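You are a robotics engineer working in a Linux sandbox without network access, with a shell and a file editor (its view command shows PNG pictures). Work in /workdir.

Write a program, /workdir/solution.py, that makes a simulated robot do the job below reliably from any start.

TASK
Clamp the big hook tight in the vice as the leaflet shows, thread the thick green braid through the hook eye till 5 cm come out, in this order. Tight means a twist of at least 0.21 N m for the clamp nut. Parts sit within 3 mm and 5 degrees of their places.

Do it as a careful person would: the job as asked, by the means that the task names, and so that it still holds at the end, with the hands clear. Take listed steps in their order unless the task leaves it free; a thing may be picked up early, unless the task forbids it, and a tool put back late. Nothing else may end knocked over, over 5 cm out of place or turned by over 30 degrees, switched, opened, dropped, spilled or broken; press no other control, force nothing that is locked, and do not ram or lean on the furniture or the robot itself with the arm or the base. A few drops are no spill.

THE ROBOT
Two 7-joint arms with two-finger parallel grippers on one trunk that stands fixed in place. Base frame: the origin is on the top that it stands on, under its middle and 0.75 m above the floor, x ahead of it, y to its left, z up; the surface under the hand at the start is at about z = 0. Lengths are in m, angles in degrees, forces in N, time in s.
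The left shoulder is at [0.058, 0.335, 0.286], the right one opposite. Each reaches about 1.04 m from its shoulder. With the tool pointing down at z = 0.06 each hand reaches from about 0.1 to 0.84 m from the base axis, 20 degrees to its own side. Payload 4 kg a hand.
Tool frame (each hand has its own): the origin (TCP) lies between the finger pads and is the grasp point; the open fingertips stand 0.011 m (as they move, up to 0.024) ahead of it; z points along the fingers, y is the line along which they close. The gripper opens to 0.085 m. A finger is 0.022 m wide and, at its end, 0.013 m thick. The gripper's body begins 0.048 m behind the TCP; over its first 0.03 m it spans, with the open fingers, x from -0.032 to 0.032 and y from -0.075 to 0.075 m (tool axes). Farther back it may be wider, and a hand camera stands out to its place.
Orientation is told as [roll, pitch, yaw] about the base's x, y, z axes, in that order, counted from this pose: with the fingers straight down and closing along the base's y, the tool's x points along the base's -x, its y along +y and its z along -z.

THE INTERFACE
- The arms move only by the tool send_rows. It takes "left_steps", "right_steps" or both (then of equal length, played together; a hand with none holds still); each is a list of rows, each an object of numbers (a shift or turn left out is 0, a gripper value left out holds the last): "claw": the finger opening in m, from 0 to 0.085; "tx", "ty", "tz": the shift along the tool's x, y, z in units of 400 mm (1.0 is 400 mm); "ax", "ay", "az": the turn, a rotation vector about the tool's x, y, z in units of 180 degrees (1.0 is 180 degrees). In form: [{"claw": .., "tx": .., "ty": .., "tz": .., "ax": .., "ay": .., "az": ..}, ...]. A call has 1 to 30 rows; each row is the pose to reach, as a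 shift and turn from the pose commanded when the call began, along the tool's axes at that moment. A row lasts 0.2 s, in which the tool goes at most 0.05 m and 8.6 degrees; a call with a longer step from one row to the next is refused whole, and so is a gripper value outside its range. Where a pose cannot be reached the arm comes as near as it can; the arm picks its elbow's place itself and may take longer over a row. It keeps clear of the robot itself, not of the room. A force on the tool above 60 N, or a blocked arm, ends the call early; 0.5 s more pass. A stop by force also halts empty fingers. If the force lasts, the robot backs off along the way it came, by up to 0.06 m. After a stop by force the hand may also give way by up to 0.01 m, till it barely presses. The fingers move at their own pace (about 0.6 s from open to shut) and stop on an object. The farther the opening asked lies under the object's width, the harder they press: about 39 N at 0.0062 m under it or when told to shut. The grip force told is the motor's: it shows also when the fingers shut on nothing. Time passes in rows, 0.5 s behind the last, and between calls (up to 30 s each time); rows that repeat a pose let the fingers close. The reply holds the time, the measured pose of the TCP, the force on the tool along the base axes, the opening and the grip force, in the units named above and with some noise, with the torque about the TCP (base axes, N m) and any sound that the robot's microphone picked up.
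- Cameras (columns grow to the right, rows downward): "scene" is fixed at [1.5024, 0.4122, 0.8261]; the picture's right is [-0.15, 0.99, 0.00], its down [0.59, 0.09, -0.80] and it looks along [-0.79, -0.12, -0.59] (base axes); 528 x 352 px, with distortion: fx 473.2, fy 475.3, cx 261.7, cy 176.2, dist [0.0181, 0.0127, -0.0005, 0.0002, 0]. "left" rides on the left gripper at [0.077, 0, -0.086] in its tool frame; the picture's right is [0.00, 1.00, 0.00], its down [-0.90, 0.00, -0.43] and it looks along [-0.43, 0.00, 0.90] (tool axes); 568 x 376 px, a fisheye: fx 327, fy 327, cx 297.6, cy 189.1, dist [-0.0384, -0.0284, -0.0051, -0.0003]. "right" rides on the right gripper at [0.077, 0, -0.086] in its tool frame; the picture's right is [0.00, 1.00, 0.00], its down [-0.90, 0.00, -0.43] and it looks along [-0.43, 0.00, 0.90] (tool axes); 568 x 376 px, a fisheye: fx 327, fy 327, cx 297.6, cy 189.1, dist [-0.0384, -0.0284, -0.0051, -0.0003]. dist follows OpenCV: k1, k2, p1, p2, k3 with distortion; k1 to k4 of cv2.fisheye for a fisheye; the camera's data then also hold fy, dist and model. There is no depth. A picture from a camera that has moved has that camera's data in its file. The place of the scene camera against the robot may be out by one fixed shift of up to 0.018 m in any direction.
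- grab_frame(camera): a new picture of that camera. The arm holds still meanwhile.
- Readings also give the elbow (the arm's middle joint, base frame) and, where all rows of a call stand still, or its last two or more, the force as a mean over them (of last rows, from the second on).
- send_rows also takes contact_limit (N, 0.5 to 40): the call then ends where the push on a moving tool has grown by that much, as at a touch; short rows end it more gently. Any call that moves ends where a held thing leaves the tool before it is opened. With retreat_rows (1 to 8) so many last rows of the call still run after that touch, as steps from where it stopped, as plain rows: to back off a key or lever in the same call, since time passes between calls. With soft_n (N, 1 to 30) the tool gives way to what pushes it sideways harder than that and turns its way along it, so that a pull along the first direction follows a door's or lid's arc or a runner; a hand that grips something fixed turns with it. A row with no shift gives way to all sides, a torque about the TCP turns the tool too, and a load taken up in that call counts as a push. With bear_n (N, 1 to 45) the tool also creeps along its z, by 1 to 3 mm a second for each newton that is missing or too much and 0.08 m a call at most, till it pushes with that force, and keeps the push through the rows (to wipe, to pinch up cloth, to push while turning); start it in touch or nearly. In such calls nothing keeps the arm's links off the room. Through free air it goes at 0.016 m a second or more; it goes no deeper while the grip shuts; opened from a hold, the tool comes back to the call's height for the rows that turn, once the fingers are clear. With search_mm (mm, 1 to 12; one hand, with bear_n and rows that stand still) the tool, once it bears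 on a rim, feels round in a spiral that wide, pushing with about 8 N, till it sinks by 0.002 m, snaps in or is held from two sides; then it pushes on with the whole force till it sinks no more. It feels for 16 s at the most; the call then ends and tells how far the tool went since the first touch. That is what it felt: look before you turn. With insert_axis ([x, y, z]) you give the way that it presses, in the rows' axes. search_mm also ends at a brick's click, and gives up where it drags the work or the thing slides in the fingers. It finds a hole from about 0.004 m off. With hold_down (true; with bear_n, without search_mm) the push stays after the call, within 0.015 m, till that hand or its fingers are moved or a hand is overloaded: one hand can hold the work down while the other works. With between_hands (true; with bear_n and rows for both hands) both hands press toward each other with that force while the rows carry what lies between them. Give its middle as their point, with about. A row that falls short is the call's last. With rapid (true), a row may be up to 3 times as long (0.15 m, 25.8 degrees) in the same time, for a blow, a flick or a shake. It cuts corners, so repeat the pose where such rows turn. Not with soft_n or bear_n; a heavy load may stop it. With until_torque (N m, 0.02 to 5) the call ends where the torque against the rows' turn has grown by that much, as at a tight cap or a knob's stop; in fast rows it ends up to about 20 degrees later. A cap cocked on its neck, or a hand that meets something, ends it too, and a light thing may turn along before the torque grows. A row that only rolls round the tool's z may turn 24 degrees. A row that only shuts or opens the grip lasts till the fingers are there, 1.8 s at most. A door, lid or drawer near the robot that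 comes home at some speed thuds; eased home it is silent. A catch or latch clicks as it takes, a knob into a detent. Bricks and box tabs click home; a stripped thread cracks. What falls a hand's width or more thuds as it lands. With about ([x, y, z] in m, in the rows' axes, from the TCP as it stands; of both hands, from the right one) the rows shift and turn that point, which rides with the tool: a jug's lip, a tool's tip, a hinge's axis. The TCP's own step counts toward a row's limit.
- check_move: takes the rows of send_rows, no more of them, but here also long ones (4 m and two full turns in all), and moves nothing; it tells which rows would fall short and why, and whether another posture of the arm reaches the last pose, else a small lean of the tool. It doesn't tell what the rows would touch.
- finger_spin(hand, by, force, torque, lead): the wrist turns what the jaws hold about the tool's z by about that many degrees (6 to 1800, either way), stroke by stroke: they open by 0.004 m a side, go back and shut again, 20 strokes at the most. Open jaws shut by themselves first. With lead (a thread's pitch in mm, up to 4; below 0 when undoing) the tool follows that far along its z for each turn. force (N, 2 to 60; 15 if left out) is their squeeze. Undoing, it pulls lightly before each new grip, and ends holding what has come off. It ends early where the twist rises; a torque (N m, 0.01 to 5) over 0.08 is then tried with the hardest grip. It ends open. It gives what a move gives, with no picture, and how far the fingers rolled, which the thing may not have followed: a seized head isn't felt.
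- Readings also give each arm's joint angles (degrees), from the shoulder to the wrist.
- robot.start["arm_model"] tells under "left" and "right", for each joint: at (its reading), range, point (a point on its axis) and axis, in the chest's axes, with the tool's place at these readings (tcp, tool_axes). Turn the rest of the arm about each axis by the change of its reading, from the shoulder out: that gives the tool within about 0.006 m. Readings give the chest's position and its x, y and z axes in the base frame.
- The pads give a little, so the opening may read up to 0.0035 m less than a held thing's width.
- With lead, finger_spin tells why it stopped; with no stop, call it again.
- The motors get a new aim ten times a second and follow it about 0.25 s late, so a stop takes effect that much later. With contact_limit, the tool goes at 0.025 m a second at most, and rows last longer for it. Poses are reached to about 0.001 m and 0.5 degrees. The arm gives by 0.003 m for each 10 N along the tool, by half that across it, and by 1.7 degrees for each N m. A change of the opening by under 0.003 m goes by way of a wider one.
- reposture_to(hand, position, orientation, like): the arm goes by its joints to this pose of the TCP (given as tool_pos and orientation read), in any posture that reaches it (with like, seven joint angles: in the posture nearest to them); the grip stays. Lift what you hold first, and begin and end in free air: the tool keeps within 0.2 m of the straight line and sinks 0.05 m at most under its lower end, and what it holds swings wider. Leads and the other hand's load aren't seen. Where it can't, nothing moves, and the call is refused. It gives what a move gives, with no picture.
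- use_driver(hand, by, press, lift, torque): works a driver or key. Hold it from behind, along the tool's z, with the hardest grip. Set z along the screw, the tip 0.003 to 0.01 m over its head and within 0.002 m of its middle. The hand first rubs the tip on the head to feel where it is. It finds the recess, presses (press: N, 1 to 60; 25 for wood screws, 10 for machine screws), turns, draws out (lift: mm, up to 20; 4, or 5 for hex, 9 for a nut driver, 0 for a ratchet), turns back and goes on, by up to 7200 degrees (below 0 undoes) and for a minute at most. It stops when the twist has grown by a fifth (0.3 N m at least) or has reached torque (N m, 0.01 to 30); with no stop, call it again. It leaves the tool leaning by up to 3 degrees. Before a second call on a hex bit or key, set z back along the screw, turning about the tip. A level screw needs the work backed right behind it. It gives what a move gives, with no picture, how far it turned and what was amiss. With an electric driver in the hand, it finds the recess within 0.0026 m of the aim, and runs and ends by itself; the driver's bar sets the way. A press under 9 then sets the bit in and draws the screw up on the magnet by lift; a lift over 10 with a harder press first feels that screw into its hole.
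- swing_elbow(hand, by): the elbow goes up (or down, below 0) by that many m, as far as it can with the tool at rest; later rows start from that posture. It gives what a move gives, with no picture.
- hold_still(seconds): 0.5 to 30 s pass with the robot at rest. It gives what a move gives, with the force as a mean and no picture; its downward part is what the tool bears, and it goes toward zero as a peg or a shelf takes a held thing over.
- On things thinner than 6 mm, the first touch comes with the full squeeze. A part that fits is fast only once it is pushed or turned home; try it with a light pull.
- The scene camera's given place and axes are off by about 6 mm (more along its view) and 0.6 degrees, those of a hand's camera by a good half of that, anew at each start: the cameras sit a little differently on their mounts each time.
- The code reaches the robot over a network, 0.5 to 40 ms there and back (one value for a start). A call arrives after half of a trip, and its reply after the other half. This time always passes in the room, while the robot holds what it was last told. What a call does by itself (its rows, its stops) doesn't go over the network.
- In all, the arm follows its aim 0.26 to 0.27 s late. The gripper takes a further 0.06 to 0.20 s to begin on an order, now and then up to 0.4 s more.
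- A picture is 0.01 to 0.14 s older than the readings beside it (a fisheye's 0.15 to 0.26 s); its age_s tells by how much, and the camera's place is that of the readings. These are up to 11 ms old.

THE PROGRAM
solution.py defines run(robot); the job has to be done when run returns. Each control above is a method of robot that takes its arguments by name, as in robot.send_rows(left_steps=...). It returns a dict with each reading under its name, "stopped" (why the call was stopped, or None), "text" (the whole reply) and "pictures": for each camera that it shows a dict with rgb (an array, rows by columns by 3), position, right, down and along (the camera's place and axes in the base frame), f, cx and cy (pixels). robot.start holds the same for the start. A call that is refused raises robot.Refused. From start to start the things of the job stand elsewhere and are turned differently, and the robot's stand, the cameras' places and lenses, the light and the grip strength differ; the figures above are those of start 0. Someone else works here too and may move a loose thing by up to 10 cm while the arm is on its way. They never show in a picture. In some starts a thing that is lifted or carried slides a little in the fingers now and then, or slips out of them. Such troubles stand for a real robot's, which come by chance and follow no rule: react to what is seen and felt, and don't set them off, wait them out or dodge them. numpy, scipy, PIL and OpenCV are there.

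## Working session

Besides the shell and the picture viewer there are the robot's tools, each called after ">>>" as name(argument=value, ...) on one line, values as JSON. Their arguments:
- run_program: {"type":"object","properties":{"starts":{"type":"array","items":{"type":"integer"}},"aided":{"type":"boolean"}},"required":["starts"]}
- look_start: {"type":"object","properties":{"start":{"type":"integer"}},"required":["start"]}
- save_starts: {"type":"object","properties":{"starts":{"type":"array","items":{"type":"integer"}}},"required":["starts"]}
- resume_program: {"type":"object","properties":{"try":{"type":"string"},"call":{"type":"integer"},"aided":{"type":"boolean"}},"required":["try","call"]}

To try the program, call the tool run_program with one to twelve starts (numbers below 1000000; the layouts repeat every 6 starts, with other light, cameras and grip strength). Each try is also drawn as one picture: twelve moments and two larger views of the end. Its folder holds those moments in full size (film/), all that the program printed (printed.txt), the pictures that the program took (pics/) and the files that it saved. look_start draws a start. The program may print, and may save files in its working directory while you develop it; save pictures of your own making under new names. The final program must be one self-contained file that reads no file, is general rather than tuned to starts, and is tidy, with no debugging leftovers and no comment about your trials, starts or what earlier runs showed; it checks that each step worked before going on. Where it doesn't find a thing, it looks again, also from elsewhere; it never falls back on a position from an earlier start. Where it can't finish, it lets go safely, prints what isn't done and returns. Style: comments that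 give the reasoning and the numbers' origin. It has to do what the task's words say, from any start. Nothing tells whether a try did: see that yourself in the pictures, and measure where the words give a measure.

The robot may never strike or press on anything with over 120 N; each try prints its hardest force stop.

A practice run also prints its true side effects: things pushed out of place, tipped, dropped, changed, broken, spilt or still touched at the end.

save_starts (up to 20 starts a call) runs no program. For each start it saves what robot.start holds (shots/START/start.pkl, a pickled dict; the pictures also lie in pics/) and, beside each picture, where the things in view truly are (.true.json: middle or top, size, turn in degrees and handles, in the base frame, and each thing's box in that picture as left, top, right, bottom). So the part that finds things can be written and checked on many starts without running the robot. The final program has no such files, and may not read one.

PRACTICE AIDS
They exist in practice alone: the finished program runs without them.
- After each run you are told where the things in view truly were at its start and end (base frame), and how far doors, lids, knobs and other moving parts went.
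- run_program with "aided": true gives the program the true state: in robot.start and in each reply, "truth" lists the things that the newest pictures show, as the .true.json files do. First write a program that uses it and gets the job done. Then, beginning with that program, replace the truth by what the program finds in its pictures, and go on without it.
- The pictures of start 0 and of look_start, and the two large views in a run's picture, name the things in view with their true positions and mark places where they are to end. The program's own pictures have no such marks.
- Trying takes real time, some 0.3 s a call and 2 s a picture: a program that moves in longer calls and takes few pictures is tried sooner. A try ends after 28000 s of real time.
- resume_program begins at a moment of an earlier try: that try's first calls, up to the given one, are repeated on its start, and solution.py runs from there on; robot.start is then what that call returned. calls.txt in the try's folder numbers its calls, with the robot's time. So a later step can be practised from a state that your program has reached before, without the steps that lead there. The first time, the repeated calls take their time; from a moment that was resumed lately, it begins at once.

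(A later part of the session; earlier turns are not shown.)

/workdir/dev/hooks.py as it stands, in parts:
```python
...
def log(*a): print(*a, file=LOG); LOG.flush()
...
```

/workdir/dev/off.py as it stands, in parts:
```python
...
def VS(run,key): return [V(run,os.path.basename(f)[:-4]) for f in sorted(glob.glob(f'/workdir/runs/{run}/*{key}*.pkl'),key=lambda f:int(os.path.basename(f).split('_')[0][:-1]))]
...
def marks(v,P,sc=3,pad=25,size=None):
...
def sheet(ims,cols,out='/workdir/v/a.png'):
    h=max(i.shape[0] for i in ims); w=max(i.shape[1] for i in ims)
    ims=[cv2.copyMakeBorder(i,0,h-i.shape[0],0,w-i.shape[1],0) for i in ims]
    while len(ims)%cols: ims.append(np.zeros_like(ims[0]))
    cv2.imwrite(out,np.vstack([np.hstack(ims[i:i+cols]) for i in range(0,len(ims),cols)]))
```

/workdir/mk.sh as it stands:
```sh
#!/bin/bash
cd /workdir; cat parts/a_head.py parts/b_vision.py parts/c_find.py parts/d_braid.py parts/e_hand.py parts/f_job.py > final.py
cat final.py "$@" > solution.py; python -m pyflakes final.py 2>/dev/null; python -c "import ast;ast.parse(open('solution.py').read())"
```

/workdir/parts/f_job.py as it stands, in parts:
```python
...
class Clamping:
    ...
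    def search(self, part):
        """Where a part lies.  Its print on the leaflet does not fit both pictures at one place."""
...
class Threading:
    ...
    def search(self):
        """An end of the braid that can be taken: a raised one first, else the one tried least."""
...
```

>>> run_program(starts=[25,29,30,34], aided=true)

```text
start 25: the program ran to its end; ended at 400 s after 289 calls; force stops 0; side effects: none; picture: runs/029_start25/film.png
truly, at the start (base frame, m): big hook middle [0.67, 0.288, 0.023], turned 44.0 degrees; clamp disc middle [0.752, 0.368, 0.015], turned 44.0 degrees; clamp nut middle [0.803, 0.417, 0.019], turned 44.0 degrees; thick green braid middle [0.637, 0.397, 0.012]; hook eye top [0.715, 0.305, 0.023], turned 44.0 degrees; kitchen scale tare button middle [0.517, 0.423, 0.019], slid to -0.0 (shut 0.0, open 0.002); kitchen scale middle [0.417, 0.445, 0.009], turned 45.0 degrees; vice leaflet middle [0.227, 0.182, 0.133], turned 38.0 degrees; rubber stamp middle [0.431, 0.629, 0.039], turned 135.0 degrees; tying vice middle [0.495, 0.177, 0.053], turned 45.0 degrees; lid middle [0.279, 0.633, 0.059], turned 45.0 degrees; batch card middle [0.601, 0.566, 0.0], turned 49.0 degrees; batch card middle [0.527, 0.647, 0.0], turned 45.0 degrees; rig tub middle [0.279, 0.633, 0.03], turned 45.0 degrees; vice parts board middle [0.685, 0.38, 0.011], turned 44.0 degrees; ink pad middle [0.453, 0.742, 0.008], turned 45.0 degrees
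truly, at the end (base frame, m): big hook middle [0.493, 0.174, 0.078], turned 44.0 degrees; clamp disc middle [0.471, 0.152, 0.086], turned 55.0 degrees; clamp nut middle [0.47, 0.152, 0.109], turned 86.0 degrees; thick green braid middle [0.637, 0.397, 0.012]; hook eye top [0.538, 0.192, 0.078], turned 44.0 degrees; kitchen scale tare button middle [0.517, 0.423, 0.019], slid to -0.0 (shut 0.0, open 0.002); vice parts board middle [0.685, 0.38, 0.011], turned 44.0 degrees; batch card middle [0.601, 0.566, 0.0], turned 49.0 degrees; kitchen scale middle [0.417, 0.445, 0.009], turned 45.0 degrees; tying vice middle [0.495, 0.177, 0.053], turned 45.0 degrees; rubber stamp middle [0.431, 0.629, 0.039], turned 135.0 degrees; batch card middle [0.527, 0.647, 0.0], turned 45.0 degrees
truly, parts that move: kitchen scale tare button slides from 0 (shut) to 2 (open) mm: -0 at the start, -0 to -0 on the way, -0 at the end
big hook | ([238, -45, 23], 0) drop [238. -28.  65.] The big hook slipped out of the fingers.
| ([207, -5, 20], 16)| ([239, -45, 23], 0) MOUNTED
clamp disc | ([352, -46, 15], 0) drop [341. -31.  65.] The clamp disc slipped out of the fingers.
| ([341, -29, 19], 12)| ([300, 12, 15], 0) MOUNTED
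clamp nut | ([422, -46, 19], 0) drop [298.  13.  66.] The clamp nut slipped out of the fingers.
| ([300, 11, 19], 0) MOUNTED

start 29: the program ran to its end; ended at 502 s after 350 calls; force stops 0; side effects: none; picture: runs/029_start29/film.png
truly, at the start (base frame, m): big hook middle [0.677, 0.264, 0.023], turned 43.0 degrees; clamp disc middle [0.761, 0.344, 0.015], turned 43.0 degrees; clamp nut middle [0.812, 0.392, 0.019], turned 43.0 degrees; thick green braid middle [0.646, 0.374, 0.012]; hook eye top [0.723, 0.281, 0.023], turned 43.0 degrees; vice leaflet middle [0.23, 0.176, 0.133], turned 48.0 degrees; tying vice middle [0.495, 0.177, 0.053], turned 45.0 degrees; lid middle [0.279, 0.633, 0.059], turned 45.0 degrees; rubber stamp middle [0.431, 0.629, 0.039], turned 135.0 degrees; kitchen scale middle [0.417, 0.445, 0.009], turned 45.0 degrees; rig tub middle [0.279, 0.633, 0.03], turned 45.0 degrees; kitchen scale tare button middle [0.517, 0.423, 0.019], slid to -0.0 (shut 0.0, open 0.002); batch card middle [0.527, 0.647, 0.0], turned 45.0 degrees; ink pad middle [0.453, 0.742, 0.008], turned 45.0 degrees; batch card middle [0.601, 0.566, 0.0], turned 49.0 degrees; ink pad lid middle [0.401, 0.794, 0.016], turned to 180.0 degrees (shut 0.0, open 180.0)
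truly, at the end (base frame, m): big hook middle [0.493, 0.174, 0.078], turned 45.0 degrees; clamp disc middle [0.471, 0.152, 0.086], turned -11.0 degrees; clamp nut middle [0.47, 0.152, 0.109], turned 93.0 degrees; thick green braid middle [0.645, 0.375, 0.012]; hook eye top [0.538, 0.192, 0.078], turned 45.0 degrees; kitchen scale tare button middle [0.517, 0.423, 0.019], slid to -0.0 (shut 0.0, open 0.002); vice parts board middle [0.693, 0.356, 0.011], turned 43.0 degrees; batch card middle [0.601, 0.566, 0.0], turned 49.0 degrees; kitchen scale middle [0.417, 0.445, 0.009], turned 45.0 degrees; tying vice middle [0.495, 0.177, 0.053], turned 45.0 degrees; rubber stamp middle [0.431, 0.629, 0.039], turned 135.0 degrees; batch card middle [0.527, 0.647, 0.0], turned 45.0 degrees
truly, parts that move: kitchen scale tare button slides from 0 (shut) to 2 (open) mm: -0 at the start, -0 to -0 on the way, -0 at the end; ink pad lid turns from 0 (shut) to 180 (open) degrees: 180 at the start, 180 to 180 on the way, 180 at the end; hook box lid turns from 0 (shut) to 160 (open) degrees: -0 at the start, -0 to -0 on the way, -0 at the end
big hook | ([225, -67, 23], 0) drop [207. -14. 100.] The big hook slipped out of the fingers.
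| ([169, -2, 13], 5)| ([169, -2, 13], 5)| ([225, -69, 23], 0) MOUNTED
clamp disc | ([341, -70, 15], 0) drop [151.   9.  85.] The clamp disc slipped out of the fingers.
| ([149, 9, 14], 21)| ([292, -14, 15], 0) MOUNTED
clamp nut | ([410, -72, 19], 0) drop [223.  13.  64.] The clamp nut slipped out of the fingers.
| ([228, 12, 20], 10)| ([290, -13, 19], 0) MOUNTED

start 30: the program ran to its end; ended at 361 s after 248 calls; force stops 0; side effects: none; picture: runs/029_start30/film.png
truly, at the start (base frame, m): big hook middle [0.658, 0.279, 0.023], turned 40.0 degrees; clamp disc middle [0.746, 0.354, 0.015], turned 40.0 degrees; clamp nut middle [0.8, 0.399, 0.019], turned 40.0 degrees; thick green braid middle [0.634, 0.391, 0.012]; hook eye top [0.705, 0.294, 0.023], turned 40.0 degrees; vice leaflet middle [0.24, 0.184, 0.133], turned 45.0 degrees; tying vice middle [0.495, 0.177, 0.053], turned 45.0 degrees; lid middle [0.279, 0.633, 0.059], turned 45.0 degrees; kitchen scale middle [0.417, 0.445, 0.009], turned 45.0 degrees; rubber stamp middle [0.431, 0.629, 0.039], turned 135.0 degrees; kitchen scale tare button middle [0.517, 0.423, 0.019], slid to -0.0 (shut 0.0, open 0.002); rig tub middle [0.279, 0.633, 0.03], turned 45.0 degrees; batch card middle [0.527, 0.647, 0.0], turned 45.0 degrees; batch card middle [0.601, 0.566, 0.0], turned 49.0 degrees; hook box lid middle [0.124, 0.51, 0.029], turned to -0.0 degrees (shut 0.0, open 160.0); ink pad middle [0.453, 0.742, 0.008], turned 45.0 degrees
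truly, at the end (base frame, m): big hook middle [0.493, 0.175, 0.078], turned 45.0 degrees; clamp disc middle [0.471, 0.151, 0.086], turned 84.0 degrees; clamp nut middle [0.47, 0.152, 0.109], turned 87.0 degrees; thick green braid middle [0.634, 0.391, 0.012]; hook eye top [0.538, 0.192, 0.078], turned 45.0 degrees; kitchen scale tare button middle [0.517, 0.423, 0.019], slid to -0.0 (shut 0.0, open 0.002); vice parts board middle [0.68, 0.37, 0.011], turned 40.0 degrees; batch card middle [0.601, 0.566, 0.0], turned 49.0 degrees; kitchen scale middle [0.417, 0.445, 0.009], turned 45.0 degrees; tying vice middle [0.495, 0.177, 0.053], turned 45.0 degrees; rubber stamp middle [0.431, 0.629, 0.039], turned 135.0 degrees; batch card middle [0.527, 0.647, 0.0], turned 45.0 degrees
truly, parts that move: kitchen scale tare button slides from 0 (shut) to 2 (open) mm: -0 at the start, -0 to -0 on the way, -0 at the end; hook box lid turns from 0 (shut) to 160 (open) degrees: -0 at the start, -0 to -0 on the way, -0 at the end
big hook | ([223, -43, 23], 0) drop [147. -18. 135.] The big hook slipped out of the fingers.
| ([112, 0, 17], 1) MOUNTED
clamp disc | ([338, -52, 15], 0) drop [224.  10.  64.] The clamp disc slipped out of the fingers.
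| ([223, 7, 16], 2) MOUNTED
clamp nut | ([408, -58, 19], 0) drop [207.  13.  64.] The clamp nut slipped out of the fingers.
| ([209, 9, 19], 0) MOUNTED

start 34: the program ran to its end; ended at 700 s after 402 calls; force stops 0; side effects: none; picture: runs/029_start34/film.png
truly, at the start (base frame, m): big hook middle [0.657, 0.269, 0.023], turned 41.0 degrees; clamp disc middle [0.745, 0.344, 0.015], turned 41.0 degrees; clamp nut middle [0.798, 0.39, 0.019], turned 41.0 degrees; thick green braid middle [0.632, 0.38, 0.012]; hook eye top [0.704, 0.284, 0.023], turned 41.0 degrees; kitchen scale tare button middle [0.517, 0.423, 0.019], slid to -0.0 (shut 0.0, open 0.002); kitchen scale middle [0.417, 0.445, 0.009], turned 45.0 degrees; rubber stamp middle [0.431, 0.629, 0.039], turned 135.0 degrees; vice leaflet middle [0.246, 0.169, 0.133], turned 48.0 degrees; lid middle [0.279, 0.633, 0.059], turned 45.0 degrees; batch card middle [0.601, 0.566, 0.0], turned 49.0 degrees; batch card middle [0.527, 0.647, 0.0], turned 45.0 degrees; rig tub middle [0.279, 0.633, 0.03], turned 45.0 degrees; tying vice middle [0.495, 0.177, 0.053], turned 45.0 degrees; ink pad middle [0.453, 0.742, 0.008], turned 45.0 degrees; vice parts board middle [0.678, 0.36, 0.011], turned 41.0 degrees
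truly, at the end (base frame, m): big hook middle [0.581, 0.2, 0.017], turned -9.0 degrees; clamp disc middle [0.47, 0.153, 0.086], turned 79.0 degrees; clamp nut middle [0.47, 0.152, 0.109], turned 84.0 degrees; thick green braid middle [0.63, 0.38, 0.012]; hook eye top [0.628, 0.211, 0.017], turned -9.0 degrees; kitchen scale tare button middle [0.517, 0.423, 0.019], slid to -0.0 (shut 0.0, open 0.002); vice parts board middle [0.677, 0.36, 0.011], turned 41.0 degrees; batch card middle [0.601, 0.566, 0.0], turned 49.0 degrees; kitchen scale middle [0.417, 0.445, 0.009], turned 45.0 degrees; tying vice middle [0.495, 0.177, 0.053], turned 45.0 degrees; rubber stamp middle [0.431, 0.629, 0.039], turned 135.0 degrees; batch card middle [0.527, 0.647, 0.0], turned 45.0 degrees
truly, parts that move: kitchen scale tare button slides from 0 (shut) to 2 (open) mm: -0 at the start, -0 to -0 on the way, -0 at the end; ink pad lid turns from 0 (shut) to 180 (open) degrees: 180 at the start, 180 to 180 on the way, 180 at the end
big hook | ([215, -49, 23], 0) drop [171. -18. 136.] The big hook slipped out of the fingers.
| ([112, -44, 17], 179)| ([112, -44, 17], 179)| ([112, -44, 17], 179)| ([112, -44, 17], 179)| ([112, -44, 17], 179)| ([112, -44, 17], 179)| ([112, -44, 17], 179)| ([112, -44, 17], 179)| ([112, -44, 17], 179) FAILED the big hook is not in its place
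clamp disc | ([330, -58, 15], 0)The clamp disc slipped out of the fingers.
| ([280, 1, 15], 0) MOUNTED
clamp nut | ([399, -62, 19], 0) drop [373. -24.  64.] The clamp nut slipped out of the fingers.
| ([376, -26, 19], 0) MOUNTED
```

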